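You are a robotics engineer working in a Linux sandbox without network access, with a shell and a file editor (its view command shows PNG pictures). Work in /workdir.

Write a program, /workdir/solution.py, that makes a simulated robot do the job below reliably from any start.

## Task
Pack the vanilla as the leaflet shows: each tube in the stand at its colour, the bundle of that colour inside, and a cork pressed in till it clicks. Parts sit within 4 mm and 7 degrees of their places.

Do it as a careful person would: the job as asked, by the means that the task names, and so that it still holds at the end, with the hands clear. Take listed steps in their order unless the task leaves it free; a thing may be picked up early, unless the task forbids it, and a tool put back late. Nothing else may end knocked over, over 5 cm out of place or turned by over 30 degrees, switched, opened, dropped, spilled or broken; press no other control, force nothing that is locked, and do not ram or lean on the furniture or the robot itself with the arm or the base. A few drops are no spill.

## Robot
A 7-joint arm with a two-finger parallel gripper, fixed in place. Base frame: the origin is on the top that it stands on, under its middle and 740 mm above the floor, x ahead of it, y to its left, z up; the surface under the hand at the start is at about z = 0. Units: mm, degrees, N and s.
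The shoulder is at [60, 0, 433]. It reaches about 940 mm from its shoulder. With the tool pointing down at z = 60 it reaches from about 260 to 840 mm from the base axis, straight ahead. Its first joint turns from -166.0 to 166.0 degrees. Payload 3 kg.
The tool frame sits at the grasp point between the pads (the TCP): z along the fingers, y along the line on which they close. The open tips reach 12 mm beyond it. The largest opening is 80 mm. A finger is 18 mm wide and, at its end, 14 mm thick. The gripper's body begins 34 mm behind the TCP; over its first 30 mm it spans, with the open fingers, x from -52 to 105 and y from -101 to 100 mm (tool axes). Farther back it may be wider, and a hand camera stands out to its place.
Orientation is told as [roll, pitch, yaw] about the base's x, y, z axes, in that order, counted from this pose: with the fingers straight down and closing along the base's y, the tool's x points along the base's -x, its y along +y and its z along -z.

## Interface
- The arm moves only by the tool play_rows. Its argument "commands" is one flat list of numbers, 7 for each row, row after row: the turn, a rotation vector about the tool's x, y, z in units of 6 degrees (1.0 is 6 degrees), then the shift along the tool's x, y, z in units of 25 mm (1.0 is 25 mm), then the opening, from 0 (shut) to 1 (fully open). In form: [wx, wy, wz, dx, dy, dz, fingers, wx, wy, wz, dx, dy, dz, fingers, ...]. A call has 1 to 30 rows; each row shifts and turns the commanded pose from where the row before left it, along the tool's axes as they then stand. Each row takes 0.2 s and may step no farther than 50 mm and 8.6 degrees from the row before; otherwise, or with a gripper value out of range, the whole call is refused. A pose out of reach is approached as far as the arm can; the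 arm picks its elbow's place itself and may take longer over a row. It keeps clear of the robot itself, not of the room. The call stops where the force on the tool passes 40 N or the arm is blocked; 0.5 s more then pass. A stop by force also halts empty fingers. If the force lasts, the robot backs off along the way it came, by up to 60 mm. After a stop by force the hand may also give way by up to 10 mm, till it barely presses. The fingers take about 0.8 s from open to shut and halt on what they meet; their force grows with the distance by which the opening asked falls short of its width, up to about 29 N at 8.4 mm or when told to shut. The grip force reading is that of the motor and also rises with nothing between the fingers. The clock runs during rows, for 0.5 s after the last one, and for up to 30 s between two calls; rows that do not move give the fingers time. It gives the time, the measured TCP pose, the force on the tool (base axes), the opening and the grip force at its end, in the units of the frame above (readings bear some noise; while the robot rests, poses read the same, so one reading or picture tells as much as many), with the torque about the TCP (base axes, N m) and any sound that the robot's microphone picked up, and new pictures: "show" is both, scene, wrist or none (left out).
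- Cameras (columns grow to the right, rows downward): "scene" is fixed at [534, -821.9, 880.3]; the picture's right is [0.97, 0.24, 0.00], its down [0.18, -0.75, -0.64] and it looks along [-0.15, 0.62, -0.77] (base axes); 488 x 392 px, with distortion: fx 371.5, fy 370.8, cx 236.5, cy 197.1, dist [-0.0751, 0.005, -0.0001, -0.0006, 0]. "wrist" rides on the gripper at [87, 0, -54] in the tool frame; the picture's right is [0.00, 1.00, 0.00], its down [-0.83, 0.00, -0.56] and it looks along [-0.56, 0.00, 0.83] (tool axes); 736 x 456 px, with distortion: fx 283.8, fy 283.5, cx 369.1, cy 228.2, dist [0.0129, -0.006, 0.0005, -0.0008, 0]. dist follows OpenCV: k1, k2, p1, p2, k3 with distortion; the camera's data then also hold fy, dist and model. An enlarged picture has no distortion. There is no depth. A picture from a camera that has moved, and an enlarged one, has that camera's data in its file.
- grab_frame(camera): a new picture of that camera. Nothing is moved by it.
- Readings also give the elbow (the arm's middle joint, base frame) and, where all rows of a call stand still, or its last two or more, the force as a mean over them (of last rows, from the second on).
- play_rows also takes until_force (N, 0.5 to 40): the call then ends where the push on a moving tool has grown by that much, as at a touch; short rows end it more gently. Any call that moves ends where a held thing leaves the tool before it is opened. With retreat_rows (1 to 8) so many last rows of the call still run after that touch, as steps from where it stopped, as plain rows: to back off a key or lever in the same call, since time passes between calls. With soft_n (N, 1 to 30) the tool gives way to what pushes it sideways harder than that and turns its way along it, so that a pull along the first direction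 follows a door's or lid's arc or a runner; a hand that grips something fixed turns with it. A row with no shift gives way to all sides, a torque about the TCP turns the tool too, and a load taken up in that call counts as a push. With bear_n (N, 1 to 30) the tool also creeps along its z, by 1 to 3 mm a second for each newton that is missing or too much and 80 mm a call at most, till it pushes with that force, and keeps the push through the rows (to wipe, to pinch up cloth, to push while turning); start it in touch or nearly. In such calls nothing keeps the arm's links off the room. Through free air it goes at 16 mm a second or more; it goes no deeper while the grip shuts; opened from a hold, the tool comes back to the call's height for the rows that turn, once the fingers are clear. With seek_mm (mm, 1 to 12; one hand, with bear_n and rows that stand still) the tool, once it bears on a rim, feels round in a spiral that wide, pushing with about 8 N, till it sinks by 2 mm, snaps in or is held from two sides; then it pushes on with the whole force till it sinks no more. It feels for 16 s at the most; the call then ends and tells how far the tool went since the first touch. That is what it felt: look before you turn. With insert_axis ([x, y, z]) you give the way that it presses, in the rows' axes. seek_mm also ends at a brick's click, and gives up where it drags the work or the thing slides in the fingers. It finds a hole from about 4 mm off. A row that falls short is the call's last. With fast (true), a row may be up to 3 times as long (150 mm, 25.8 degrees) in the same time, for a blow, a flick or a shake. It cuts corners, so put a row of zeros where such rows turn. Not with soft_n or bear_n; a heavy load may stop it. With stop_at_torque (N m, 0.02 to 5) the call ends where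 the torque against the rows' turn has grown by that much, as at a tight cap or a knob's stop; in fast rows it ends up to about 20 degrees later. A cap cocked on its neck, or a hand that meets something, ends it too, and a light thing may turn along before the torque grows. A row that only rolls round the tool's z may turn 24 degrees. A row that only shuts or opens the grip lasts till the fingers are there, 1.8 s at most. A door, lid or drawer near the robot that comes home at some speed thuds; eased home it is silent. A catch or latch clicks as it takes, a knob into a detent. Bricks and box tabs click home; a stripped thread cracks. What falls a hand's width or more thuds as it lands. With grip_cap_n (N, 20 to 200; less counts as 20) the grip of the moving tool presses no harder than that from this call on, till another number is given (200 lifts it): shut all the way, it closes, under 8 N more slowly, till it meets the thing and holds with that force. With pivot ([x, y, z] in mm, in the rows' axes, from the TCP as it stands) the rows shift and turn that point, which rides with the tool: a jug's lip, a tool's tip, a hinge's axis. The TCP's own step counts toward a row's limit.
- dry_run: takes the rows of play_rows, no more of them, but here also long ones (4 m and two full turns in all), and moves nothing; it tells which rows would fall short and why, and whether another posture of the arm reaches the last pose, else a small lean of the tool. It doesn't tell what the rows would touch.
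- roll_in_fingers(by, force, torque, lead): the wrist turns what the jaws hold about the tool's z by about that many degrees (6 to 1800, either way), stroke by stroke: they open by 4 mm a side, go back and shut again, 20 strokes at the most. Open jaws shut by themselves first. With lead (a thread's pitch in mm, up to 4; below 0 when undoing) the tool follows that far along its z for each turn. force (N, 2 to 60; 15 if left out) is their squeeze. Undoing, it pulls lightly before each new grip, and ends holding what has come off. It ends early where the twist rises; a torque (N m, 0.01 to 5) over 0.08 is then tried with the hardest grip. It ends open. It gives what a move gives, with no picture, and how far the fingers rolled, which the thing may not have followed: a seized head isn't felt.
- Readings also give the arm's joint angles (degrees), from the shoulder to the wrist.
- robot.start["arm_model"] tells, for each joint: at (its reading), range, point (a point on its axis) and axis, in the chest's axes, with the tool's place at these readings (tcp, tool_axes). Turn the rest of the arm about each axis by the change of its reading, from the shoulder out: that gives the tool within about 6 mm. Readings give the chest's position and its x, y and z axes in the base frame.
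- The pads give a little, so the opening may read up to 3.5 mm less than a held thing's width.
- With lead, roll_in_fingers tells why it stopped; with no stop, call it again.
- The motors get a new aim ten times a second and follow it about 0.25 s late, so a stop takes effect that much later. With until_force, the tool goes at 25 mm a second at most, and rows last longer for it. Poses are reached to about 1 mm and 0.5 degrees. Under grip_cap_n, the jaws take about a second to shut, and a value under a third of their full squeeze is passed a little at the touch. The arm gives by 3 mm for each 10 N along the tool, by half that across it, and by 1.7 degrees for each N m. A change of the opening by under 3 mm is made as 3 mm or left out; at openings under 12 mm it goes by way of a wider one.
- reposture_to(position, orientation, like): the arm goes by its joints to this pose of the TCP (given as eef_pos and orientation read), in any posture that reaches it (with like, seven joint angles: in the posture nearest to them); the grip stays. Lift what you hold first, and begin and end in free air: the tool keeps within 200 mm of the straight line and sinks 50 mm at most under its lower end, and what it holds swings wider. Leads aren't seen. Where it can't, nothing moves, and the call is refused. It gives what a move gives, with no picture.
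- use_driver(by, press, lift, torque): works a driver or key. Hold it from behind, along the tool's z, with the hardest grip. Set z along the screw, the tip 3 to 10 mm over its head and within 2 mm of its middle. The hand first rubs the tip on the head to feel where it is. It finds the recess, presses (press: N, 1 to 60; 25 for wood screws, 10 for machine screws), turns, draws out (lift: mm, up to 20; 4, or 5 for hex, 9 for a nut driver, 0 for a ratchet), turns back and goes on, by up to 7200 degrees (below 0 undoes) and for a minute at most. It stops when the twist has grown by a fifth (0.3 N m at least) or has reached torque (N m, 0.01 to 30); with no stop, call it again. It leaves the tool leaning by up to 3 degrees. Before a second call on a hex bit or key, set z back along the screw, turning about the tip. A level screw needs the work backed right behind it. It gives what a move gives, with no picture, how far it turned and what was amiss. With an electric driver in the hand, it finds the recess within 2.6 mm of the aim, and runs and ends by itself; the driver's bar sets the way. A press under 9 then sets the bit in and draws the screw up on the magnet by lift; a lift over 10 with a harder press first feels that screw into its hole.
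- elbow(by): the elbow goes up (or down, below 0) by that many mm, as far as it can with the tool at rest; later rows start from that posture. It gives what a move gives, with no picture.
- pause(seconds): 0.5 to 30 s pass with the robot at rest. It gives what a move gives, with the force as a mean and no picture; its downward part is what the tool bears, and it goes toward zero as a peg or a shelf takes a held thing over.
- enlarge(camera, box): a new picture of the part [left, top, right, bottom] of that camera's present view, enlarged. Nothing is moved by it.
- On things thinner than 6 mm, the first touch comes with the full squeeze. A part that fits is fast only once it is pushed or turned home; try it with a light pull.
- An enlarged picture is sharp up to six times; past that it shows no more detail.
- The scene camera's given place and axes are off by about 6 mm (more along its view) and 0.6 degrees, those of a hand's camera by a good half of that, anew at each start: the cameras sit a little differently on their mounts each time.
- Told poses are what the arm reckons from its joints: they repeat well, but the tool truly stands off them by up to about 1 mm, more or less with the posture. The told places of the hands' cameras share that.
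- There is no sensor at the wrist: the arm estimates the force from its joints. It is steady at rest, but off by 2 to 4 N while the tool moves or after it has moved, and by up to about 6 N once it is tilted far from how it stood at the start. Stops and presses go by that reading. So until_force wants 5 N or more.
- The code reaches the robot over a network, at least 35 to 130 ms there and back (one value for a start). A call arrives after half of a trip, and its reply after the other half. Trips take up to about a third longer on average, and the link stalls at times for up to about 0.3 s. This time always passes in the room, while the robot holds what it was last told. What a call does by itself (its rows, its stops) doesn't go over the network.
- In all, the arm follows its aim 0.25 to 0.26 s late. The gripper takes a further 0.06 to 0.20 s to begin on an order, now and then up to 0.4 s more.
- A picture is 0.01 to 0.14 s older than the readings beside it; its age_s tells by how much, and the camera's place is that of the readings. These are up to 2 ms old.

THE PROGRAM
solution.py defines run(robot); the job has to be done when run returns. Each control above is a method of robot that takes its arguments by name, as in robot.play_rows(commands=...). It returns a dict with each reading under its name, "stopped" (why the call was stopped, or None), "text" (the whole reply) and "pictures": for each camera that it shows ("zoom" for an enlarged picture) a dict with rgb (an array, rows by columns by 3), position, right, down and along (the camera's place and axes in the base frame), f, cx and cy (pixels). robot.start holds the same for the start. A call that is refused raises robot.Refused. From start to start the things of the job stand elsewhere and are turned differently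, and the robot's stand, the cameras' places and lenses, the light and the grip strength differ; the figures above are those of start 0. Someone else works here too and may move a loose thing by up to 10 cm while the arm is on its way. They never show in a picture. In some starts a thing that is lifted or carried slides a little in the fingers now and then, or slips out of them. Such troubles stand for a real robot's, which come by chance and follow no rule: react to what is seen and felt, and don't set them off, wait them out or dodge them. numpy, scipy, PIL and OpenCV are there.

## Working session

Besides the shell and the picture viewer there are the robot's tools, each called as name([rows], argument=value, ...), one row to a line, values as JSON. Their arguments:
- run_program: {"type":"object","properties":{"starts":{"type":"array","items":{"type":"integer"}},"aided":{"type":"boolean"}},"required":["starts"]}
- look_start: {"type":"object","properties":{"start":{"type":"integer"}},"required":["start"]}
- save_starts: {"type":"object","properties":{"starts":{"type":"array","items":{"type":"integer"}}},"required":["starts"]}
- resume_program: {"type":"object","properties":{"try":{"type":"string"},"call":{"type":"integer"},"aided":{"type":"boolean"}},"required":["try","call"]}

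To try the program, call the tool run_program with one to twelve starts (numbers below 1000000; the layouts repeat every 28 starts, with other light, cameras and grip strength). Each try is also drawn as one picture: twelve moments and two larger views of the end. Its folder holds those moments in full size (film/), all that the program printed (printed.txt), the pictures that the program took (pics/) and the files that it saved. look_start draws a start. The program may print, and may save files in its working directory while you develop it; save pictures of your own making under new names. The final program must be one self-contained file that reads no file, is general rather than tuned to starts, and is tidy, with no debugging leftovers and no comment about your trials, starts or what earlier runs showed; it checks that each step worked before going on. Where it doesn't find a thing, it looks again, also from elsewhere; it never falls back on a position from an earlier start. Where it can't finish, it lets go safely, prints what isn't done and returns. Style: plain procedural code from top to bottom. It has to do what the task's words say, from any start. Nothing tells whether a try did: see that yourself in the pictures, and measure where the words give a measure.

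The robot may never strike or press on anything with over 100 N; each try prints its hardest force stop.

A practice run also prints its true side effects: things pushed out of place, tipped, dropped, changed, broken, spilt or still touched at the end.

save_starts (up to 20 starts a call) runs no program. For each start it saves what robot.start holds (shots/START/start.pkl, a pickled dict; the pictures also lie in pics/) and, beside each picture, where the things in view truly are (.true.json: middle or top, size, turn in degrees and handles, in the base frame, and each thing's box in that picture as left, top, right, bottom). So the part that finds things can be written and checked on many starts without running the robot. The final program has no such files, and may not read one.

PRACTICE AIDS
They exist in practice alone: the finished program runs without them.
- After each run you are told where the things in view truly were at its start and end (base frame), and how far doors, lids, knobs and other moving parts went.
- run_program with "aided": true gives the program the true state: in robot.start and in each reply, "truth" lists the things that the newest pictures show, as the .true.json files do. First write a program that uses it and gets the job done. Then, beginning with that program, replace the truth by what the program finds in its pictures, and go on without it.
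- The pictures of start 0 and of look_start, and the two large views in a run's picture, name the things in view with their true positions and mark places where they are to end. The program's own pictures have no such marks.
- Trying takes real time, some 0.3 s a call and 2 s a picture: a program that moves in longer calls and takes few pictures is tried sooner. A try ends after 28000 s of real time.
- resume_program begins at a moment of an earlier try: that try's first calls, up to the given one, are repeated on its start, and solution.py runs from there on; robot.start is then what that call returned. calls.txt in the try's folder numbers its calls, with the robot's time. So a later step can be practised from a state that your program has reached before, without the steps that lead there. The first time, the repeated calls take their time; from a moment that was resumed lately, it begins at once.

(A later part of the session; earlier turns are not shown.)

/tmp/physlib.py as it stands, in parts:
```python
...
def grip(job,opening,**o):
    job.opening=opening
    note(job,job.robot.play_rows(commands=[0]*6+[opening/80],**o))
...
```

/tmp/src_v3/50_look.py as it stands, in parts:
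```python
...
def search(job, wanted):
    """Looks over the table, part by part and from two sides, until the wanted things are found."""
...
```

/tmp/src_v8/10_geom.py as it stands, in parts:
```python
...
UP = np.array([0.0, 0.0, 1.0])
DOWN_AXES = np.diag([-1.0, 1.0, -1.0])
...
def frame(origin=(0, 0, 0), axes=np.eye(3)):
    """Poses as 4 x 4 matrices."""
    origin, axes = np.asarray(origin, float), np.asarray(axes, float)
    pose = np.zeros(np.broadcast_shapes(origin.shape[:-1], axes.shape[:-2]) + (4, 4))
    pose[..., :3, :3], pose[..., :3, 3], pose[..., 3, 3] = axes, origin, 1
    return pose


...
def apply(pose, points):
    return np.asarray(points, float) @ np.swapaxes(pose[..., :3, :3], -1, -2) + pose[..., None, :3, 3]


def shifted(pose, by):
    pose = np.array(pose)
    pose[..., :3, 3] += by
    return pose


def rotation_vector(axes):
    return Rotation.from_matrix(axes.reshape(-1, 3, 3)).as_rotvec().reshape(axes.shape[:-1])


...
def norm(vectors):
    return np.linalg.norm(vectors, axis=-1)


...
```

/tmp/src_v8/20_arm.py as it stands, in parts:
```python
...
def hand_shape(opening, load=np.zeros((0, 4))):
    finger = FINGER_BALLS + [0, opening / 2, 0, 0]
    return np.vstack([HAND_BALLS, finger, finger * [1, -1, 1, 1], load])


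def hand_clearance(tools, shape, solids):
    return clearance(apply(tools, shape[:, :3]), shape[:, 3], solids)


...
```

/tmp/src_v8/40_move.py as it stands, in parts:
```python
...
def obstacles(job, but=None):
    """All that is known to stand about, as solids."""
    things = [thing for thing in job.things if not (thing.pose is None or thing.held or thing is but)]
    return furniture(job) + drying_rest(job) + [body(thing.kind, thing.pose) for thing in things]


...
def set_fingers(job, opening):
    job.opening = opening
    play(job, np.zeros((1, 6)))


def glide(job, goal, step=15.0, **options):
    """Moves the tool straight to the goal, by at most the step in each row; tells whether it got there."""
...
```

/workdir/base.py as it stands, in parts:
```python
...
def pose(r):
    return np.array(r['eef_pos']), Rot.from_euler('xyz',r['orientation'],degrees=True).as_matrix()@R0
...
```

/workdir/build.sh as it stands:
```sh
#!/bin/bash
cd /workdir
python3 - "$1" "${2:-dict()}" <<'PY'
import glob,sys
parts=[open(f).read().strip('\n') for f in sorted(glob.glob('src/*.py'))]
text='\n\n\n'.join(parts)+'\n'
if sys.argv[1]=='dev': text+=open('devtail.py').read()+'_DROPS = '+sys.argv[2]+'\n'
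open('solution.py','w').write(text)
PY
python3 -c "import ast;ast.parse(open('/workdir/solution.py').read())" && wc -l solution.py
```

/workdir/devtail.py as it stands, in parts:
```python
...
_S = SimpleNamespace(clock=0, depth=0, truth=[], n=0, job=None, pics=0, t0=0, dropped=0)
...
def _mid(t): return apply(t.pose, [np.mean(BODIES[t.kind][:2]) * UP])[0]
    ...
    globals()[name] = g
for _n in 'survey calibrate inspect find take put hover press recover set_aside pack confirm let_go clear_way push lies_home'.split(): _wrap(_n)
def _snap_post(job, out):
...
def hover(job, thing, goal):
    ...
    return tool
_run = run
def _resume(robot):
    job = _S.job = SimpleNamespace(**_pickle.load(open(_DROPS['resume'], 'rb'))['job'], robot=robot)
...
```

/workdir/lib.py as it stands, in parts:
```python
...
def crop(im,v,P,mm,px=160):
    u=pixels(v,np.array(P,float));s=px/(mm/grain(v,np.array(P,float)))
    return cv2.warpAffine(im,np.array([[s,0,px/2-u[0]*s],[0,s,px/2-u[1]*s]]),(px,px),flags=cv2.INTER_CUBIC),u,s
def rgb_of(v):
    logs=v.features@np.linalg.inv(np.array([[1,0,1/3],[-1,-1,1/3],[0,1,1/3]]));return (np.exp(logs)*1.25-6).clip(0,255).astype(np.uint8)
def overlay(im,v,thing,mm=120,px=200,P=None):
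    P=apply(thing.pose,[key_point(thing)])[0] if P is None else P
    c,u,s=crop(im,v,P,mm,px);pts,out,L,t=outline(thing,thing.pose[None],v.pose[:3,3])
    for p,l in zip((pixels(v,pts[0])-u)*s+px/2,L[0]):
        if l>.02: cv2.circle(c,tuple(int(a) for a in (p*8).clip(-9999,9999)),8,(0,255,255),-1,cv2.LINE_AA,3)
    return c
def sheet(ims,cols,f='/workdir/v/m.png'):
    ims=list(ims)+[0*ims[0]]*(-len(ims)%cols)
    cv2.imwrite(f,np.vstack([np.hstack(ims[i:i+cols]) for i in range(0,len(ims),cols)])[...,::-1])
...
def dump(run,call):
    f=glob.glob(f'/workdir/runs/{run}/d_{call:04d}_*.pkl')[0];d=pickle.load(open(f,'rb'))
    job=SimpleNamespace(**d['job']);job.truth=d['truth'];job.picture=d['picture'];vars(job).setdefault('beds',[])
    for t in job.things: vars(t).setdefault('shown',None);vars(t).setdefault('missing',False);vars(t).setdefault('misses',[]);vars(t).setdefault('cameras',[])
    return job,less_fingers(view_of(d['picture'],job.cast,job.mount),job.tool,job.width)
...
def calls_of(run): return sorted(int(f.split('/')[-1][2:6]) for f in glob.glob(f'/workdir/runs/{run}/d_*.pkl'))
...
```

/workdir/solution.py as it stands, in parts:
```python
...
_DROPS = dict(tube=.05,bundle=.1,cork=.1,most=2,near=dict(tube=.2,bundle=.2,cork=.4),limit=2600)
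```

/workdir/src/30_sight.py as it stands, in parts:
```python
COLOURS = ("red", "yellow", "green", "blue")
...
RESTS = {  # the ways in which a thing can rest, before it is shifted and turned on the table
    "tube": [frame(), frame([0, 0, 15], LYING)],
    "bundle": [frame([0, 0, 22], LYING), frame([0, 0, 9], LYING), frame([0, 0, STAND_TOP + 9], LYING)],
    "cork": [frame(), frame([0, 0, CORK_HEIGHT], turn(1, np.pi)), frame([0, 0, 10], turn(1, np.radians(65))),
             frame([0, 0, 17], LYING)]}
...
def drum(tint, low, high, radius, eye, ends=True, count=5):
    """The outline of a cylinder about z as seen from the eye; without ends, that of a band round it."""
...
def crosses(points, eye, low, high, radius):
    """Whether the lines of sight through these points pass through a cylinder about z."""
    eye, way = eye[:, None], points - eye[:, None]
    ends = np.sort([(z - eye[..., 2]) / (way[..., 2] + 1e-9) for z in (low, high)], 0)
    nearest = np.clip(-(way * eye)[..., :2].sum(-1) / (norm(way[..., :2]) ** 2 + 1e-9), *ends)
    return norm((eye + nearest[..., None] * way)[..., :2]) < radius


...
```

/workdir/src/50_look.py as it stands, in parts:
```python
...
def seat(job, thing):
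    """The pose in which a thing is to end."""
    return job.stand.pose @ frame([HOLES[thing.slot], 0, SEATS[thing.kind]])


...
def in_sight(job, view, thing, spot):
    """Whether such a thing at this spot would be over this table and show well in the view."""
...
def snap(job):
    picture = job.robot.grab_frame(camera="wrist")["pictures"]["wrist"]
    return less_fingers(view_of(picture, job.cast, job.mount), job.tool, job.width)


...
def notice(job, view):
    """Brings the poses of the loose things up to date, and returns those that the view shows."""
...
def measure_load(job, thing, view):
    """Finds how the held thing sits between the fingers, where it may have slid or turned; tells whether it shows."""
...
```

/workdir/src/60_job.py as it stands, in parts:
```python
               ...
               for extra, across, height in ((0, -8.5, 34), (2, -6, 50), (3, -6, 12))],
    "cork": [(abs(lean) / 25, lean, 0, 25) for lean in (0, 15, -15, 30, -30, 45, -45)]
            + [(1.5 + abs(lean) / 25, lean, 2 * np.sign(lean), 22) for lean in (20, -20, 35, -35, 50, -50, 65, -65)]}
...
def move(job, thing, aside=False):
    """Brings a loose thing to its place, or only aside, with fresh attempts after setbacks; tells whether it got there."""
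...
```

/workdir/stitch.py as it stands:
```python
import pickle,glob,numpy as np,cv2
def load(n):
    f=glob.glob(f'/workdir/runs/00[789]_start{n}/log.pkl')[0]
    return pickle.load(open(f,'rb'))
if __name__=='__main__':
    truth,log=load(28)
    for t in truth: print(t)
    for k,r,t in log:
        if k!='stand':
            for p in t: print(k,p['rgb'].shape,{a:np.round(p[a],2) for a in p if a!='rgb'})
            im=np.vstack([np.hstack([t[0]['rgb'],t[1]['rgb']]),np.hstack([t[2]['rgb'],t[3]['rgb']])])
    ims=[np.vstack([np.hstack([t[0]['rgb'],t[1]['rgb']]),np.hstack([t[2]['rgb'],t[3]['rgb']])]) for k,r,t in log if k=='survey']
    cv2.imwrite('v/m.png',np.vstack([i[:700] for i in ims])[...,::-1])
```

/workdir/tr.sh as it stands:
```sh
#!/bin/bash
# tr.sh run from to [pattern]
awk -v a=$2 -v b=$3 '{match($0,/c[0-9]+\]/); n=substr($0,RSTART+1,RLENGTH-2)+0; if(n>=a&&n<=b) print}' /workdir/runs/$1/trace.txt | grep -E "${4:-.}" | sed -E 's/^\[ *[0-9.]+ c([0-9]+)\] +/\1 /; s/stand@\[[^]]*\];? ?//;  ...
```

```bash
cd /workdir && export OMP_NUM_THREADS=1 OPENBLAS_NUM_THREADS=1 && W=220 ./tr.sh 031_start97 541 561 'plan_move|notice|set_f|glide'; W=220 ./tr.sh 031_start66 958 984 'plan_move|notice|set_f'; grep -h "measure_load cork True" runs/03[01]*/trace.txt runs/026*/trace.txt | grep -v "t[0-9]" | awk '{n++} / e\[/{k++} END{print n,k}'; grep "measure_load cork True" runs/03[01]*/trace.txt runs/026*/trace.txt | grep " e\[" | grep -v "\]t[0-9]" | sed 's/runs.//; s/trace.txt:.* c\([0-9]*\)\] *measure_load cork True/ \1/; s/axis.*//; s/, /,/g' | awk '{if($1!=p||$2-c>12)print; p=$1;c=$2}' | head -30
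cat > tr1.py <<'E'
from lib import *
ims=[]
for run,c in (('031_start97',561),('031_start97',576),('031_start66',984),('031_start66',759)):
    j,v=dump(run,c);t=[t for t in j.things if t.held][0];im=rgb_of(v);P=j.tool[:3,3]
    ims.append(crop(im,v,P,70,300)[0]);ims.append(overlay(im,v,t,70,300,P));measure_load(j,t,v);ims.append(overlay(im,v,t,70,300,P))
sheet([ims[3*i+k] for k in range(3) for i in range(4)],4)
E
timeout 100 python3 tr1.py
```

```text
541 notice 
546 notice  cork@[810,299,14] e[-2.5,0.2,0.5]; orange@[849,606,36] e[-1.3,-4.3,1]
546 plan_move cork cost 4.8 final True to [227,166,146] up 1.0 grip [0,0,25] lean [0,30,0] open 56 q [32,67,-13,78,-15,9,-136]
547 set_fingers  56 -> 56.4
551 notice  cork@[812,299,14]
552 glide  True to [795.7,299.3,53.6] off [-0,-0.2,-0.5] push 1.9 w 56.4
553 glide  True to [812.2,299.3,25] off [-0.1,0.5,0.6] push 2.0 w 56.4
554 set_fingers  0 -> 33.0
555 glide  True to [812.1,299.8,85.6] off [-0.2,-0.4,0.3] push 3.0 w 33.0
961 notice  cork@[446,-416,17]t90 e[5,5.3,1]
961 plan_move cork cost 7.0 final True to [354,-179,146] up 1.0 grip [0,0,25] lean [0,-45,0] open 56 q [-77,58,17,94,27,59,38]
962 set_fingers  56 -> 55.5
966 notice  cork@[442,-421,16]t65
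966 plan_move cork cost 5.6 final True to [354,-179,146] up 1.0 grip [0,0,25] lean [0,45,0] open 56 q [-72,48,19,107,4,38,-128]
967 set_fingers  56 -> 55.5
974 notice  cork@[442,-421,16]t65
977 set_fingers  0 -> 33.0
169 42
030_start56/ 591 cork@[460.0,-67.0,207.0] e[-0.6,0.2,5.3] grip [0.9,-0.0,19.2] rot [0.0,45.9,0.0] 
030_start58/ 503 cork@[260.0,517.0,204.0] e[-1.8,1.8,-11.1] grip [2.0,0.1,29.4] rot [0.0,34.2,0.0] 
030_start59/ 449 cork@[435.0,216.0,200.0] e[-2.1,-0.8,-1.2] grip [-2.3,-0.6,26.5] rot [-0.0,0.8,-0.0] 
030_start72/ 561 cork@[320.0,-170.0,200.0] e[-0.5,1.7,-1.0] grip [-3.5,-0.3,26.4] rot [-0.0,0.6,0.0] 
030_start74/ 491 cork@[397.0,41.0,161.0] e[-1.4,1.5,-0.3] grip [-2.1,-0.1,25.7] rot [-0.0,0.9,-0.0] 
031_start58/ 535 cork@[237.0,459.0,208.0] e[-2.8,0.5,0.6] grip [2.7,-0.3,19.4] rot [0.0,0.8,0.0] 
031_start58/ 614 cork@[24.0,540.0,60.0] e[0.7,-2.0,1.1] grip [4.8,-0.3,23.2] rot [-0.0,41.0,-0.0] 
031_start61/ 638 cork@[333.0,9.0,201.0] e[2.0,0.9,-0.1] grip [0.1,0.6,25.3] rot [0.0,-14.9,-0.0] 
031_start66/ 539 cork@[353.0,-48.0,206.0] e[0.5,0.9,5.2] grip [-0.4,0.3,20.6] rot [0.0,45.2,0.0] 
031_start66/ 759 cork@[357.0,-115.0,201.0] e[-0.9,2.0,-2.6] grip [-2.5,0.2,25.5] rot [0.0,38.4,0.0] 
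031_start66/ 984 cork@[352.0,-178.0,211.0] e[-1.8,0.7,8.8] grip [1.7,-0.0,15.7] rot [-0.0,46.3,-0.0] 
031_start72/ 756 cork@[299.0,-234.0,200.0] e[-1.2,1.8,-1.2] grip [-2.7,-0.3,26.8] rot [-0.0,1.0,0.0] 
031_start72/ 827 cork@[257.0,-362.0,202.0] e[-2.0,0.2,-0.5] grip [-0.0,0.5,24.9] rot [-0.0,0.1,0.0] 
031_start97/ 561 cork@[227.0,165.0,203.0] e[-1.2,-1.5,4.3] grip [2.9,0.1,23.0] rot [-0.0,40.9,-0.0] 
026_start49/ 355 cork@[382.0,321.0,204.0] e[0.2,0.0,2.8] grip [-1.8,0.2,22.9] rot [0.0,41.7,0.0] 
026_start55/ 324 cork@[316.0,296.0,202.0] e[2.1,-0.6,0.0] grip [-0.3,0.1,24.7] rot [0.0,0.0,-0.0] 
026_start55/ 571 cork@[447.0,277.0,202.0] e[1.5,-1.9,0.6] grip [-0.2,0.4,24.8] rot [0.0,-0.0,-0.0] 
```

View /workdir/v/m.png

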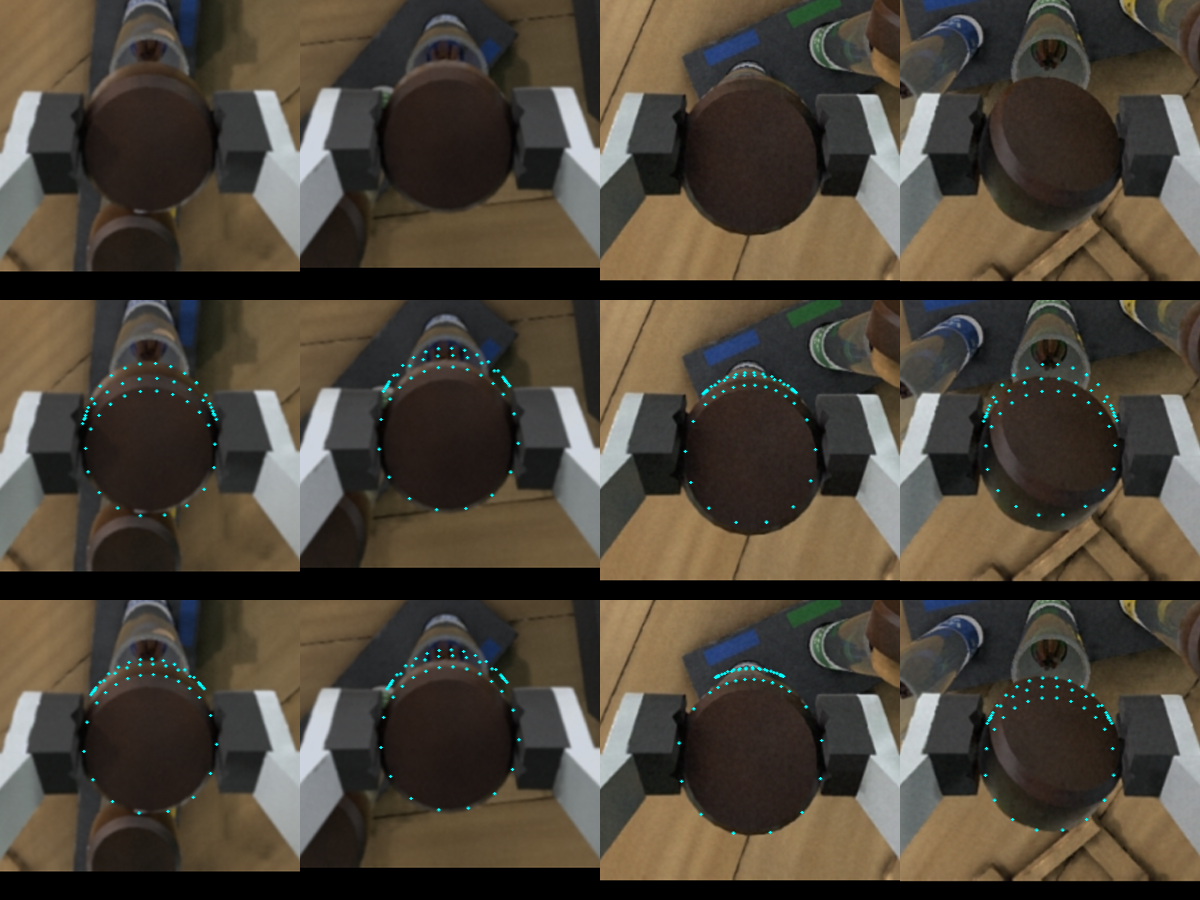

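```bash
cd /workdir && export OMP_NUM_THREADS=1 OPENBLAS_NUM_THREADS=1 && cat > th2.py <<'E'
import lib,re,os
from lib import *
from multiprocessing import Pool
def cases():
    out=[]
    for f in sorted(glob.glob('runs/02[126]_*/trace.txt')+glob.glob('runs/03*/trace.txt')):
        run=f.split('/')[1];first=False
        for l in open(f):
            if 'put cork' in l and 'RAISED' not in l: first=True
            if 'measure_load cork' in l and first:
                first=False;out.append((run,int(re.search(r' c(\d+)\]',l).group(1))))
    return out
def variant(k):
    def cork_faces(held, eye):
        below, rise = eye[:, 2:] < 12, (eye[:, 2:] - 26) / norm(eye)[:, None]
        head, stem = drum("brown", 13.2, 24.3, 17, eye), drum("wood", 0.9, 13.2, 11.5, eye)
        far=(rise>[9,0.62,0.62][k])*(np.abs(np.arange(30)-19.5)<5)
        return [(0.6 * ~below, drum("brown", 13.2, 24.3, 17, eye, False)),
                ([.6,.6,1.][k] * far+0.6*(below & ~crosses(head[1], eye, 0.5, 12.6, 12.5)), head),
                (0.5 * (below | ~crosses(stem[1], eye, 12.6, 25, 17.5)), stem),
                (0.5 * (rise > 0), drum("gloss", 26.6, 26.7, 14.9, eye))]
    return cork_faces
def one(a):
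    j,v=dump(*a);H=[t for t in j.things if t.held]
    if not H: return None
    t=H[0];lean=np.degrees(rotation_vector(t.grip[:3,:3]@DOWN_AXES))[1];pose,grip=t.pose,t.grip
    C=[x for x in j.truth if 'cork' in x['name'] and norm(np.array(x['centre'])-j.tool[:3,3])<40]
    if not C or lean<10 or lean>70: return None
    R=[]
    for k in range(3):
        lib.cork_faces=variant(k);t.pose,t.grip=pose,grip;ok=measure_load(j,t,v)
        e=apply(t.pose,[[0,0,13.5]])[0]-C[0]['centre'];R.append((bool(ok),e.round(1).tolist(),round(float(np.degrees(np.arccos(t.pose[2,2])))))) 
    return a,round(lean),C[0].get('tilt'),(apply(pose,[[0,0,13.5]])[0]-C[0]['centre']).round(1).tolist(),R
if __name__=='__main__':
    with Pool(2) as p:
        for r in p.map(one,cases(),2):
            if r: print(*r)
E
time timeout 400 python3 th2.py | sed 's/, /,/g; s/True,//g'
```

```text
('022_start75',497) 15 0 [-1.1,1.6,0.4] [([-1.4,1.5,0.5],0),([-1.4,1.5,0.5],0),([-2.7,3.1,-1.4],12)]
('026_start48',396) 45 1 [-0.3,0.2,0.5] [([-0.1,0.1,0.5],0),([-0.1,0.0,0.5],0),([-0.1,-0.0,0.5],0)]
('026_start49',355) 45 3 [-0.1,-1.2,0.8] [([0.2,0.0,2.8],3),([0.2,0.1,2.7],2),([0.2,-1.2,0.8],0)]
('030_start56',444) 50 2 [-0.6,0.8,1.9] [([0.0,0.8,1.2],4),([0.2,0.9,1.7],2),([1.2,0.6,-0.2],2)]
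('030_start56',591) 45 3 [0.2,0.0,-0.5] [([-0.6,0.2,5.3],1),([-0.3,0.1,2.3],1),([-0.2,0.1,2.4],3)]
('031_start58',614) 39 33 [0.6,-1.6,-0.7] [([0.7,-2.0,1.1],3),([0.7,-1.6,-0.7],0),([-1.0,-0.3,-2.1],20)]
('031_start61',505) 45 1 [-0.6,-0.1,1.8] [([-0.4,-0.1,1.8],0),([-0.6,-0.2,1.8],0),([-0.6,-0.2,1.8],0)]
('031_start66',539) 45 9 [0.2,1.2,0.8] [([0.5,0.9,5.2],0),([0.5,1.1,2.3],5),([2.4,0.7,0.8],11)]
('031_start66',759) 30 63 [-5.0,3.1,-2.6] [([-0.9,2.0,-2.6],8),([-1.5,2.1,-2.7],1),([0.5,1.7,-5.0],20)]
('031_start66',984) 45 2 [-0.3,0.1,-0.5] [([-1.8,0.7,8.8],1),([-0.1,0.1,1.6],2),([1.5,-0.7,-0.7],6)]
('031_start97',561) 30 1 [-0.6,-0.6,2.6] [([-1.2,-1.5,4.3],11),([-0.7,-0.9,2.4],0),([-0.8,-1.0,2.0],10)]
('031_start97',576) 38 1 [-1.0,-5.1,8.5] [([-1.2,-4.4,7.7],2),([-0.4,-0.9,1.4],8),([-0.4,-1.0,1.7],9)]
('031_start97',587) 39 1 [-1.1,-4.1,7.4] [([-1.0,-2.6,6.2],5),([-0.9,-2.3,4.1],4),([-0.5,-0.2,0.8],9)]
real	0m27.875s
user	0m48.252s
sys	0m1.954s
```

```bash
cd /workdir && export OMP_NUM_THREADS=1 OPENBLAS_NUM_THREADS=1 && python3 - <<'E'
p='src/30_sight.py';s=open(p).read()
old='''        return [(0.6 * ~below, drum("brown", 13.2, 24.3, 17, eye, False)),
                (0.6 * (below & ~crosses(head[1], eye, 0.5, 12.6, 12.5)), head),
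'''
new='''        far_edge = (rise > 0.62) & (np.abs(np.arange(30) - 19.5) < 5)
        return [(0.6 * ~below, drum("brown", 13.2, 24.3, 17, eye, False)),
                (0.6 * (far_edge | below & ~crosses(head[1], eye, 0.5, 12.6, 12.5)), head),
'''
assert old in s;open(p,'w').write(s.replace(old,new))
p='src/60_job.py';s=open(p).read()
old='''    "cork": [(abs(lean) / 25, lean, 0, 25) for lean'''
new='''    "cork": [(abs(lean) / (18 if lean > 0 else 25), lean, 0, 25) for lean'''
assert old in s;open(p,'w').write(s.replace(old,new))
E
cat > tr2.py <<'E'
from lib import *
run='031_start58';P=np.array([342,523,16.]);job=None
for c in [c for c in calls_of(run) if c>845][:14]:
    j,v=dump(run,c)
    if job is None: job=j;job.things[10].missing=True;print([(x.placed,x.held) for x in job.things[8:12]])
    t=job.things[10];t0=time.time();s=notice(job,v)
    print(c,in_sight(job,v,t,P),any(x is t for x in s),t.pose is not None and ((apply(t.pose,[[0,0,13.5]])[0]-P).round(),t.pose[2,2].round(2),round(t.evidence)),round(time.time()-t0,1))
E
timeout 200 python3 tr2.py
```

```text
[(True, False), (True, False), (False, False), (True, False)]
849 False False False 2.8
852 True True (array([-1.,  0., -0.]), np.float64(0.42), 17) 3.2
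856 True False (array([-1.,  0., -0.]), np.float64(0.42), 17) 2.4
860 True False (array([-1.,  0., -0.]), np.float64(0.42), 17) 1.4
866 False False (array([-1.,  0., -0.]), np.float64(0.42), 17) 1.3
871 False False (array([-1.,  0., -0.]), np.float64(0.42), 17) 0.2
874 False False (array([-1.,  0., -0.]), np.float64(0.42), 17) 0.2
880 True True (array([ 2.,  1., -0.]), np.float64(0.42), 9) 3.4
885 True False (array([ 2.,  1., -0.]), np.float64(0.42), 9) 3.7
890 False False (array([ 2.,  1., -0.]), np.float64(0.42), 9) 1.2
894 False False (array([ 2.,  1., -0.]), np.float64(0.42), 9) 1.2
898 True False (array([ 2.,  1., -0.]), np.float64(0.42), 9) 4.3
902 True True (array([  6., -10.,  -2.]), np.float64(1.0), 9) 4.9
905 False False (array([  6., -10.,  -2.]), np.float64(1.0), 9) 0.8
```

```bash
cd /workdir && python3 - <<'E'
s=open('devtail.py').read()
add='''
_pack, _put, _room = pack, put, make_room
def make_room(job, thing):
    if not _DROPS.get('staged'): return _room(job, thing)
    if thing.name != 'green bundle': return
    global layovers
    keep = layovers
    goals = [SimpleNamespace(pose=job.stand.pose @ frame([_S.rng.uniform(-20, 20), side * gap, 0]) @ RESTS['bundle'][1], mouth=45, lowest=z, final=False, cost=gap / 3 + z / 6)
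             for gap in (52, 58, 66) for side in (1, -1) for z in (18, 23)]
    layovers = lambda job, thing: goals
    print('staged bundle', move(job, thing, aside=True))
    layovers = keep
def pack(job, thing):
    if _DROPS.get('staged') and thing.kind != 'tube' and thing.slot != 'green': return True
    return _pack(job, thing)
def put(job, thing, goal):
    if not (_DROPS.get('staged') and thing.kind == 'cork' and goal.final and not hasattr(job, 'askew')): return _put(job, thing, goal)
    job.askew = True
    hover(job, thing, goal)
    mid = _mid(thing); end = goal.pose[:3, 3] + 28 * UP
    opts = [frame(mid + 15 * UP, Rotation.from_rotvec(s * np.radians(66) * job.tool[:3, 1]).as_matrix()) @ frame(-mid) @ job.tool for s in (1, -1)]
    tool = max(opts, key=lambda t: min(25, hand_clearance(shifted(t, end - mid - 15 * UP), hand_shape(45), obstacles(job))) - 5 * t[2, 2])
    if hand_clearance(shifted(tool, end - mid - 15 * UP), hand_shape(45), obstacles(job)) < 2:
        print('no room to stage the cork'); return _put(job, thing, goal)
    glide(job, tool, 8); glide(job, shifted(tool, end - mid - 19 * UP), 3, until_force=6)
    thing.held, thing.placed, thing.pose, thing.grain = False, True, goal.pose, np.inf
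    set_fingers(job, 50); glide(job, job.tool @ frame(-40 * UP), 8); glide(job, shifted(job.tool, 60 * UP), 12)
    snap(job); print('staged cork', [(x['centre'], x.get('tilt')) for x in _S.truth if 'cork' in x['name'] and x['centre'][2] > 100])
'''
s=s.replace("_run = run\n",add.lstrip('\n')+"_run = run\n").replace("push lies_home'","push lies_home lift_off'")
open('devtail.py','w').write(s)
E
./build.sh dev "dict(staged=True,limit=1300)"
```

```text
1695 solution.py
```

run_program(starts=[59,66,58,72,97], aided=true)

```text
start 59: the program ran to its end; ended at 559 s after 304 calls; force stops 0; side effects: none; picture: runs/032_start59/film.png
truly, at the start (base frame, mm): vanilla stand middle [433.0, 250.0, 17.0], turned 98.0 degrees; red label tube middle [116.0, 347.0, 75.0], turned -146.0 degrees; red tied vanilla bundle middle [654.0, 306.0, 22.0], turned -13.0 degrees; yellow label tube middle [75.0, 256.0, 75.0], turned -117.0 degrees; yellow tied vanilla bundle middle [552.0, 330.0, 22.0], turned -13.0 degrees; green label tube middle [185.0, 302.0, 75.0], turned -127.0 degrees; green tied vanilla bundle middle [704.0, 294.0, 22.0], turned -13.0 degrees; blue label tube middle [32.0, 381.0, 75.0], turned -19.0 degrees; blue tied vanilla bundle middle [603.0, 318.0, 22.0], turned -13.0 degrees; cork stopper middle [759.0, 83.0, 13.0], turned 60.0 degrees; cork stopper middle [183.0, 232.0, 13.0], turned 26.0 degrees; cork stopper middle [551.0, 72.0, 13.0], turned -138.0 degrees; cork stopper middle [792.0, 282.0, 13.0], turned 147.0 degrees
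truly, at the end (base frame, mm): vanilla stand middle [433.0, 250.0, 17.0], turned 98.0 degrees; red label tube middle [448.0, 152.0, 83.0], turned 154.0 degrees; red tied vanilla bundle middle [654.0, 306.0, 22.0], turned -13.0 degrees; yellow label tube middle [438.0, 218.0, 83.0], turned -57.0 degrees; yellow tied vanilla bundle middle [552.0, 330.0, 22.0], turned -13.0 degrees; green label tube middle [429.0, 282.0, 83.0], turned 113.0 degrees; green tied vanilla bundle middle [425.0, 283.0, 77.0], turned -91.0 degrees; blue label tube middle [419.0, 348.0, 83.0], turned -139.0 degrees; blue tied vanilla bundle middle [603.0, 318.0, 22.0], turned -13.0 degrees; cork stopper middle [759.0, 83.0, 13.0], turned 60.0 degrees; cork stopper middle [429.0, 282.0, 159.0], turned -51.0 degrees; cork stopper middle [551.0, 72.0, 13.0], turned -138.0 degrees; cork stopper middle [792.0, 282.0, 13.0], turned 147.0 degrees; drying rest middle [628.0, 312.0, 7.0], turned -13.0 degrees
Setback: the hand can't get at the green bundle.
staged bundle False
staged cork [([429.0, 283.0, 169.0], 56)]
Setback: the cork lay askew on its tube.
Setback: the cork doesn't show between the fingers.
All four tubes are in the stand, filled and corked.
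clock 559.4 calls 303 pictures 45 MB 440

start 66: the program ran to its end; ended at 568 s after 312 calls; force stops 0; side effects: none; picture: runs/032_start66/film.png
truly, at the start (base frame, mm): vanilla stand middle [352.0, -81.0, 17.0], turned -89.0 degrees; red label tube middle [403.0, 153.0, 75.0], turned -60.0 degrees; red tied vanilla bundle middle [623.0, -208.0, 22.0], turned -60.0 degrees; yellow label tube middle [272.0, 314.0, 75.0], turned 42.0 degrees; yellow tied vanilla bundle middle [571.0, -118.0, 22.0], turned -60.0 degrees; green label tube middle [279.0, 104.0, 75.0], turned -72.0 degrees; green tied vanilla bundle middle [649.0, -253.0, 22.0], turned -60.0 degrees; blue label tube middle [310.0, 207.0, 75.0], turned 19.0 degrees; blue tied vanilla bundle middle [597.0, -163.0, 22.0], turned -60.0 degrees; cork stopper middle [438.0, 99.0, 13.0], turned 43.0 degrees; cork stopper middle [463.0, 32.0, 13.0], turned 53.0 degrees; cork stopper middle [697.0, -460.0, 13.0], turned -50.0 degrees; cork stopper middle [499.0, -295.0, 13.0], turned -61.0 degrees; drying rest middle [610.0, -186.0, 7.0], turned -60.0 degrees
truly, at the end (base frame, mm): vanilla stand middle [352.0, -81.0, 17.0], turned -89.0 degrees; red label tube middle [351.0, 18.0, 83.0], turned 61.0 degrees; red tied vanilla bundle middle [623.0, -208.0, 22.0], turned -60.0 degrees; yellow label tube middle [351.0, -49.0, 83.0], turned -91.0 degrees; yellow tied vanilla bundle middle [571.0, -118.0, 22.0], turned -60.0 degrees; green label tube middle [352.0, -114.0, 83.0], turned -24.0 degrees; green tied vanilla bundle middle [353.0, -115.0, 77.0], turned -126.0 degrees; blue label tube middle [353.0, -180.0, 83.0], turned -95.0 degrees; blue tied vanilla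 bundle middle [597.0, -163.0, 22.0], turned -60.0 degrees; cork stopper middle [438.0, 99.0, 13.0], turned 43.0 degrees; cork stopper middle [463.0, 32.0, 13.0], turned 53.0 degrees; cork stopper middle [352.0, -114.0, 159.0], turned 123.0 degrees; cork stopper middle [499.0, -295.0, 13.0], turned -61.0 degrees; drying rest middle [610.0, -186.0, 7.0], turned -60.0 degrees
Setback: the hand can't get at the green bundle.
staged bundle False
staged cork [([352.0, -114.0, 169.0], 54)]
Setback: the cork lay askew on its tube.
Setback: the cork doesn't show in one place twice.
All four tubes are in the stand, filled and corked.
clock 567.8 calls 312 pictures 45 MB 440

start 58: the program ran to its end; ended at 391 s after 219 calls; force stops 0; side effects: none; picture: runs/032_start58/film.png
truly, at the start (base frame, mm): vanilla stand middle [276.0, 548.0, 17.0], turned 65.0 degrees; red label tube middle [429.0, 691.0, 75.0], turned -104.0 degrees; red tied vanilla bundle middle [287.0, 241.0, 22.0], turned -95.0 degrees; yellow label tube middle [227.0, 763.0, 75.0], turned 2.0 degrees; yellow tied vanilla bundle middle [296.0, 345.0, 22.0], turned -95.0 degrees; green label tube middle [331.0, 763.0, 75.0], turned -117.0 degrees; green tied vanilla bundle middle [283.0, 190.0, 22.0], turned -95.0 degrees; blue label tube middle [414.0, 795.0, 75.0], turned 8.0 degrees; blue tied vanilla bundle middle [292.0, 293.0, 22.0], turned -95.0 degrees; cork stopper middle [422.0, 557.0, 13.0], turned -35.0 degrees; cork stopper middle [236.0, 85.0, 13.0], turned -75.0 degrees; cork stopper middle [154.0, 349.0, 13.0], turned -26.0 degrees; cork stopper middle [351.0, 97.0, 13.0], turned -120.0 degrees; drying rest middle [290.0, 267.0, 7.0], turned -95.0 degrees
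truly, at the end (base frame, mm): vanilla stand middle [276.0, 548.0, 17.0], turned 65.0 degrees; red label tube middle [236.0, 458.0, 83.0], turned -104.0 degrees; red tied vanilla bundle middle [287.0, 241.0, 22.0], turned -95.0 degrees; yellow label tube middle [263.0, 519.0, 83.0], turned -34.0 degrees; yellow tied vanilla bundle middle [296.0, 345.0, 22.0], turned -95.0 degrees; green label tube middle [290.0, 579.0, 83.0], turned 39.0 degrees; green tied vanilla bundle middle [290.0, 580.0, 77.0], turned 118.0 degrees; blue label tube middle [318.0, 638.0, 83.0], turned 152.0 degrees; blue tied vanilla bundle middle [292.0, 293.0, 22.0], turned -95.0 degrees; cork stopper middle [422.0, 557.0, 13.0], turned -35.0 degrees; cork stopper middle [236.0, 85.0, 13.0], turned -75.0 degrees; cork stopper middle [154.0, 349.0, 13.0], turned -26.0 degrees; cork stopper middle [290.0, 579.0, 159.0], turned -108.0 degrees; vanilla leaflet middle [592.0, 527.0, 133.0], turned -90.0 degrees; drying rest middle [290.0, 267.0, 7.0], turned -95.0 degrees
Setback: the hand can't get at the green bundle.
staged bundle False
no room to stage the cork
All four tubes are in the stand, filled and corked.
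clock 390.5 calls 219 pictures 34 MB 440

start 72: the program ran to its end; ended at 503 s after 273 calls; force stops 0; side effects: none; picture: runs/032_start72/film.png
truly, at the start (base frame, mm): vanilla stand middle [290.0, -269.0, 17.0], turned 72.0 degrees; red label tube middle [409.0, -30.0, 75.0], turned -84.0 degrees; red tied vanilla bundle middle [337.0, -575.0, 22.0], turned -78.0 degrees; yellow label tube middle [242.0, 126.0, 75.0], turned 38.0 degrees; yellow tied vanilla bundle middle [315.0, -473.0, 22.0], turned -78.0 degrees; green label tube middle [212.0, 1.0, 75.0], turned 171.0 degrees; green tied vanilla bundle middle [348.0, -626.0, 22.0], turned -78.0 degrees; blue label tube middle [341.0, 79.0, 75.0], turned 70.0 degrees; blue tied vanilla bundle middle [326.0, -524.0, 22.0], turned -78.0 degrees; cork stopper middle [422.0, -320.0, 13.0], turned 96.0 degrees; cork stopper middle [173.0, -509.0, 13.0], turned 135.0 degrees; cork stopper middle [125.0, -212.0, 13.0], turned 101.0 degrees; cork stopper middle [163.0, -734.0, 13.0], turned 159.0 degrees; vanilla leaflet middle [562.0, -255.0, 133.0], turned -90.0 degrees; mug middle [590.0, 270.0, 48.0], turned 60.0 degrees
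truly, at the end (base frame, mm): vanilla stand middle [290.0, -269.0, 17.0], turned 72.0 degrees; red label tube middle [259.0, -363.0, 83.0], turned -144.0 degrees; red tied vanilla bundle middle [337.0, -575.0, 22.0], turned -78.0 degrees; yellow label tube middle [280.0, -301.0, 83.0], turned 58.0 degrees; yellow tied vanilla bundle middle [315.0, -473.0, 22.0], turned -78.0 degrees; green label tube middle [301.0, -237.0, 83.0], turned 172.0 degrees; green tied vanilla bundle middle [301.0, -237.0, 77.0], turned -162.0 degrees; blue label tube middle [322.0, -175.0, 83.0], turned -14.0 degrees; blue tied vanilla bundle middle [326.0, -524.0, 22.0], turned -78.0 degrees; cork stopper middle [422.0, -320.0, 13.0], turned 96.0 degrees; cork stopper middle [301.0, -237.0, 159.0], turned -168.0 degrees; cork stopper middle [125.0, -212.0, 13.0], turned 101.0 degrees; cork stopper middle [163.0, -734.0, 13.0], turned 159.0 degrees; vanilla leaflet middle [562.0, -255.0, 133.0], turned -90.0 degrees; drying rest middle [332.0, -550.0, 7.0], turned -78.0 degrees
Setback: the hand can't get at the green bundle.
staged bundle False
staged cork [([301.0, -238.0, 169.0], 54)]
Setback: the cork lay askew on its tube.
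All four tubes are in the stand, filled and corked.
clock 502.4 calls 273 pictures 40 MB 440

start 97: the program ran to its end; ended at 511 s after 288 calls; force stops 0; side effects: none; picture: runs/032_start97/film.png
truly, at the start (base frame, mm): vanilla stand middle [300.0, 233.0, 17.0], turned -138.0 degrees; red tied vanilla bundle middle [582.0, 247.0, 22.0], turned 0.0 degrees; yellow label tube middle [22.0, 308.0, 75.0], turned 174.0 degrees; yellow tied vanilla bundle middle [478.0, 248.0, 22.0], turned 0.0 degrees; green label tube middle [92.0, 294.0, 75.0], turned -83.0 degrees; green tied vanilla bundle middle [634.0, 247.0, 22.0], turned 0.0 degrees; blue tied vanilla bundle middle [530.0, 247.0, 22.0], turned 0.0 degrees; cork stopper middle [582.0, 365.0, 13.0], turned -127.0 degrees; cork stopper middle [791.0, 88.0, 13.0], turned 65.0 degrees; cork stopper middle [564.0, 92.0, 13.0], turned 92.0 degrees; cork stopper middle [812.0, 299.0, 13.0], turned 142.0 degrees; drying rest middle [556.0, 247.0, 7.0], turned 0.0 degrees
truly, at the end (base frame, mm): vanilla stand middle [300.0, 233.0, 17.0], turned -138.0 degrees; red label tube middle [374.0, 300.0, 83.0], turned 134.0 degrees; red tied vanilla bundle middle [582.0, 247.0, 22.0], turned 0.0 degrees; yellow label tube middle [324.0, 255.0, 83.0], turned 150.0 degrees; yellow tied vanilla bundle middle [478.0, 248.0, 22.0], turned 0.0 degrees; green label tube middle [276.0, 210.0, 83.0], turned -142.0 degrees; green tied vanilla bundle middle [276.0, 210.0, 77.0], turned 114.0 degrees; blue label tube middle [227.0, 166.0, 83.0], turned 87.0 degrees; blue tied vanilla bundle middle [530.0, 247.0, 22.0], turned 0.0 degrees; cork stopper middle [582.0, 365.0, 13.0], turned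 -127.0 degrees; cork stopper middle [791.0, 88.0, 13.0], turned 65.0 degrees; cork stopper middle [276.0, 210.0, 159.0], turned 35.0 degrees; cork stopper middle [812.0, 299.0, 13.0], turned 142.0 degrees; vanilla leaflet middle [361.0, 568.0, 133.0], turned -2.0 degrees; drying rest middle [556.0, 247.0, 7.0], turned 0.0 degrees
Setback: the hand can't get at the green bundle.
staged bundle False
staged cork [([276.0, 210.0, 169.0], 43)]
Setback: the cork lay askew on its tube.
All four tubes are in the stand, filled and corked.
clock 511.0 calls 287 pictures 44 MB 440
```

```bash
cd /workdir && export OMP_NUM_THREADS=1 OPENBLAS_NUM_THREADS=1 && cat > tb.py <<'E'
from lib import *
import collections
rows=[]
for r in sorted(glob.glob('runs/0*')):
    run=r[5:];cs=calls_of(run);got={}
    for c in cs[::-1][:14]:
        d=pickle.load(open(glob.glob(f'{r}/d_{c:04d}_*.pkl')[0],'rb'));T={x['name']:x for x in d['truth']}
        for col in COLOURS:
            b,t=T.get(f'{col} tied vanilla bundle'),T.get(f'{col} label tube')
            if b and t and col not in got and 70<b['centre'][2]<82 and norm(np.subtract(b['centre'],t['centre'])[:2])<9: got[col]=(b,t)
    for col,(b,t) in got.items(): rows.append((run,col,round(float(norm(np.subtract(b['centre'],t['centre'])[:2])),1),b.get('tilt'),t.get('tilt'),b))
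print(len(rows));print(sorted(collections.Counter(r[2] for r in rows).items()));print(sorted(collections.Counter(r[3] for r in rows).items()))
for r in rows:
    if r[2]>=3.6: print(r[:5])
print(rows[-1][5])
E
timeout 300 python3 tb.py; W=200 ./tr.sh 032_start59 150 215 'bundle|glide|set_f' | tail -16
```

```text
241
[(0.0, 26), (1.0, 70), (1.4, 45), (2.0, 27), (2.2, 45), (2.8, 6), (3.0, 6), (3.2, 10), (3.6, 4), (4.0, 1), (4.1, 1)]
[(0, 143), (91, 1), (180, 97)]
('016_start4', 'blue', 3.6, 0, 0)
('016_start7', 'blue', 3.6, 0, 0)
('017_start13', 'green', 3.6, 180, 0)
('019_start2', 'yellow', 4.0, 180, 0)
('026_start73', 'yellow', 3.6, 180, 0)
('032_start59', 'green', 4.1, 0, 0)
{'name': 'green tied vanilla bundle', 'centre': [276.0, 210.0, 77.0], 'size': [19.0, 16.0, 126.0], 'yaw': 114.0, 'tilt': 180, 'foot_top_z': [14.0, 140.0]}
190 glide  True to [439.2,281.8,260.3] off [0.4,-0.1,0.4] push -0.9 w 17.9
191 glide  True to [439.2,281.8,177] off [-1,-0.1,0.3] push -1.9 w 17.9
192 set_fingers  30.0 -> 29.6
193 glide  True to [479.1,281.5,214] off [-0.4,-0,0.3] push 0.5 w 29.6
193 confirm green bundle
196 notice  blue bundle@[603,317,22]; cork@[550,72,14]; yellow bundle@[552,328,22]
196 shows_seated green bundle True
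200 set_fingers  56 -> 55.8
204 glide  True to [183.3,239.6,56.9] off [0.1,0,0] push 0.4 w 55.8
205 glide  True to [182.4,231.1,25] off [-0.1,-0.1,-0.6] push -0.1 w 55.8
206 set_fingers  0 -> 33.1
207 glide  True to [182.3,231.1,84.4] off [0.3,-0.5,0.3] push -0.4 w 33.1
212 glide  True to [420.9,275.2,220.9] off [-0,-0.3,0.6] push -2.0 w 33.1
213 glide  False to [420.4,274,173.9] off [-0.2,0.1,1.7] push 0.2 w 33.1
214 set_fingers  50 -> 49.9
215 glide  True to [399.4,251,200.6] off [0.2,-0.2,-0.4] push 0.2 w 49.9
```

```bash
cd /workdir && export OMP_NUM_THREADS=1 OPENBLAS_NUM_THREADS=1 && cat > tb2.py <<'E'
from lib import *
import re,ast
rows=[]
for r in sorted(glob.glob('runs/01[6-9]*')+glob.glob('runs/02*')+glob.glob('runs/03*')):
    run=r[5:];cs=calls_of(run)
    if not cs: continue
    L=open(r+'/trace.txt').read().split('\n');D=lambda c:pickle.load(open(glob.glob(f'{r}/d_{c:04d}_*.pkl')[0],'rb'))
    for i,l in enumerate(L):
        m=re.search(r' c(\d+)\] +measure_load (\w+) bundle True .*grip (\[.*?\]) rot (\[.*?\]) axis (\[.*?\])',l)
        if not m: continue
        nxt=L[i+1:i+5]
        if not(len(nxt)==4 and 'glide' in nxt[0] and 'glide' in nxt[1] and 'set_fingers' in nxt[2]): continue
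        g=re.search(r'glide +(\w+) to (\[.*?\]) off (\[.*?\])',nxt[1]);to,off=map(lambda s:np.array(ast.literal_eval(s)),g.groups()[1:])
        if to[2]<150: continue
        c,col=int(m.group(1)),m.group(2);d=D(c);job=SimpleNamespace(**d['job']);T={x['name']:x for x in d['truth']}
        fin=None
        for c2 in [x for x in cs if x>c][:5]:
            T2={x['name']:x for x in D(c2)['truth']};b,t=T2.get(f'{col} tied vanilla bundle'),T2.get(f'{col} label tube')
            if b and t and 70<b['centre'][2]<82: fin=np.subtract(b['centre'],t['centre'])*1.;tube=np.array(t['centre']);break
        if fin is None or f'{col} tied vanilla bundle' not in T: continue
        th=[t for t in job.things if t.held][0];grip=frame(ast.literal_eval(m.group(3)),Rotation.from_rotvec(np.radians(ast.literal_eval(m.group(4)))).as_matrix()@DOWN_AXES)
        est=(job.tool@np.linalg.inv(grip))[:3,3];err=np.array(T[f'{col} tied vanilla bundle']['centre'])-est
        y=job.tool[:3,1]*[1,1,0];y/=norm(y);x=np.cross(y,UP);x*=np.sign(x@job.tool[:3,2] or 1);A=np.array([x,y])
        rows.append(dict(run=run,col=col,fin=A@fin,err=A@err,off=A@off,seat=A@(seat(job,th)[:3,3]-tube),ok=g.group(1),grip=grip[:3,3],lean=ast.literal_eval(m.group(4))[1],axis=A@ast.literal_eval(m.group(5)),tilt=T[f'{col} tied vanilla bundle']['tilt']))
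pickle.dump(rows,open('/tmp/rows.pkl','wb'));print(len(rows))
for k in ('fin','err','off','seat'): a=np.array([r[k] for r in rows]);print(k,a.mean(0).round(2),a.std(0).round(2))
for k in (0,1):
    X=np.array([[r['err'][k],r['off'][k],r['seat'][k],r['axis'][k]*50,1] for r in rows]);Y=np.array([r['fin'][k] for r in rows]);w=np.linalg.lstsq(X,Y,rcond=None)[0];print(k,w.round(2),(Y-X@w).std().round(2))
for r in rows:
    if norm(r['fin'])>2.9: print({k:(v.round(1).tolist() if k!='axis' else v.round(3).tolist()) if isinstance(v,np.ndarray) else v for k,v in r.items()})
E
timeout 300 python3 tb2.py | sed "s/'//g; s/, /,/g"
```

```text
221
fin [ 0.   -0.08] [1.33 1.08]
err [-0.54 -0.07] [0.79 0.71]
off [ 0.12 -0.09] [0.57 0.45]
seat [0.11 0.09] [0.88 0.92]
0 [0.55 0.95 0.88 0.4  0.02] 0.94
1 [0.7  1.08 0.77 0.44 0.02] 0.68
{run: 016_start1,col: green,fin: [2.9,1.3],err: [-2.0,-0.2],off: [0.6,0.2],seat: [1.6,0.8],ok: True,grip: [-12.0,-0.4,34.1],lean: -47.6,axis: [0.045,-0.003],tilt: 1}
{run: 016_start4,col: green,fin: [3.5,-0.9],err: [-3.2,-1.9],off: [-0.1,-0.2],seat: [1.0,-0.6],ok: True,grip: [-11.2,-0.9,33.9],lean: -74.1,axis: [-0.015,-0.006],tilt: 179}
{run: 016_start7,col: blue,fin: [-3.3,-1.3],err: [-1.2,-0.3],off: [0.2,-0.5],seat: [0.1,0.2],ok: True,grip: [-8.4,-0.3,34.1],lean: -45.2,axis: [0.0,-0.003],tilt: 1}
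{run: 017_start14,col: yellow,fin: [0.9,-2.9],err: [-2.1,0.3],off: [0.3,0.1],seat: [1.6,-2.4],ok: True,grip: [-8.4,-0.5,34.2],lean: -45.1,axis: [0.002,-0.0],tilt: 1}
{run: 019_start2,col: yellow,fin: [0.6,2.9],err: [-0.2,0.4],off: [0.5,0.2],seat: [-0.6,1.3],ok: True,grip: [-8.4,0.5,34.6],lean: -60.3,axis: [0.007,-0.0],tilt: 180}
{run: 021_start62,col: green,fin: [3.0,1.0],err: [-1.4,-0.5],off: [0.5,-0.1],seat: [1.2,1.3],ok: True,grip: [-12.5,-0.2,33.8],lean: -47.2,axis: [0.039,-0.001],tilt: 0}
{run: 021_start62,col: blue,fin: [3.0,1.0],err: [-2.1,0.2],off: [0.9,0.0],seat: [1.0,1.8],ok: True,grip: [-12.9,-0.2,33.3],lean: -47.2,axis: [0.036,-0.001],tilt: 1}
{run: 021_start63,col: red,fin: [3.6,-0.6],err: [0.1,-0.6],off: [0.3,-0.3],seat: [1.2,0.5],ok: True,grip: [-8.4,-0.5,34.0],lean: -90.1,axis: [0.002,-0.0],tilt: 180}
{run: 021_start63,col: blue,fin: [2.9,-0.6],err: [-1.1,-0.0],off: [0.9,0.1],seat: [0.5,-0.2],ok: True,grip: [-8.4,-0.6,34.0],lean: -45.2,axis: [0.003,-0.002],tilt: 0}
{run: 026_start40,col: yellow,fin: [3.1,0.7],err: [-0.2,-0.9],off: [0.6,-0.3],seat: [-0.5,1.0],ok: True,grip: [-8.5,-0.8,34.3],lean: -45.1,axis: [0.002,-0.002],tilt: 1}
{run: 026_start48,col: red,fin: [-0.8,-3.9],err: [-0.3,-0.8],off: [0.5,-0.9],seat: [-1.0,0.6],ok: True,grip: [-8.4,-0.8,34.2],lean: -45.3,axis: [0.007,-0.007],tilt: 0}
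{run: 026_start48,col: blue,fin: [3.0,0.0],err: [0.3,-0.6],off: [-0.2,0.4],seat: [-0.3,1.4],ok: True,grip: [-8.5,-0.3,34.4],lean: -45.1,axis: [0.001,0.0],tilt: 1}
{run: 032_start59,col: green,fin: [4.0,0.0],err: [-2.2,-0.5],off: [1.0,0.1],seat: [1.7,0.4],ok: True,grip: [-11.9,-0.2,34.3],lean: -48.0,axis: [0.05,0.0],tilt: 0}
```

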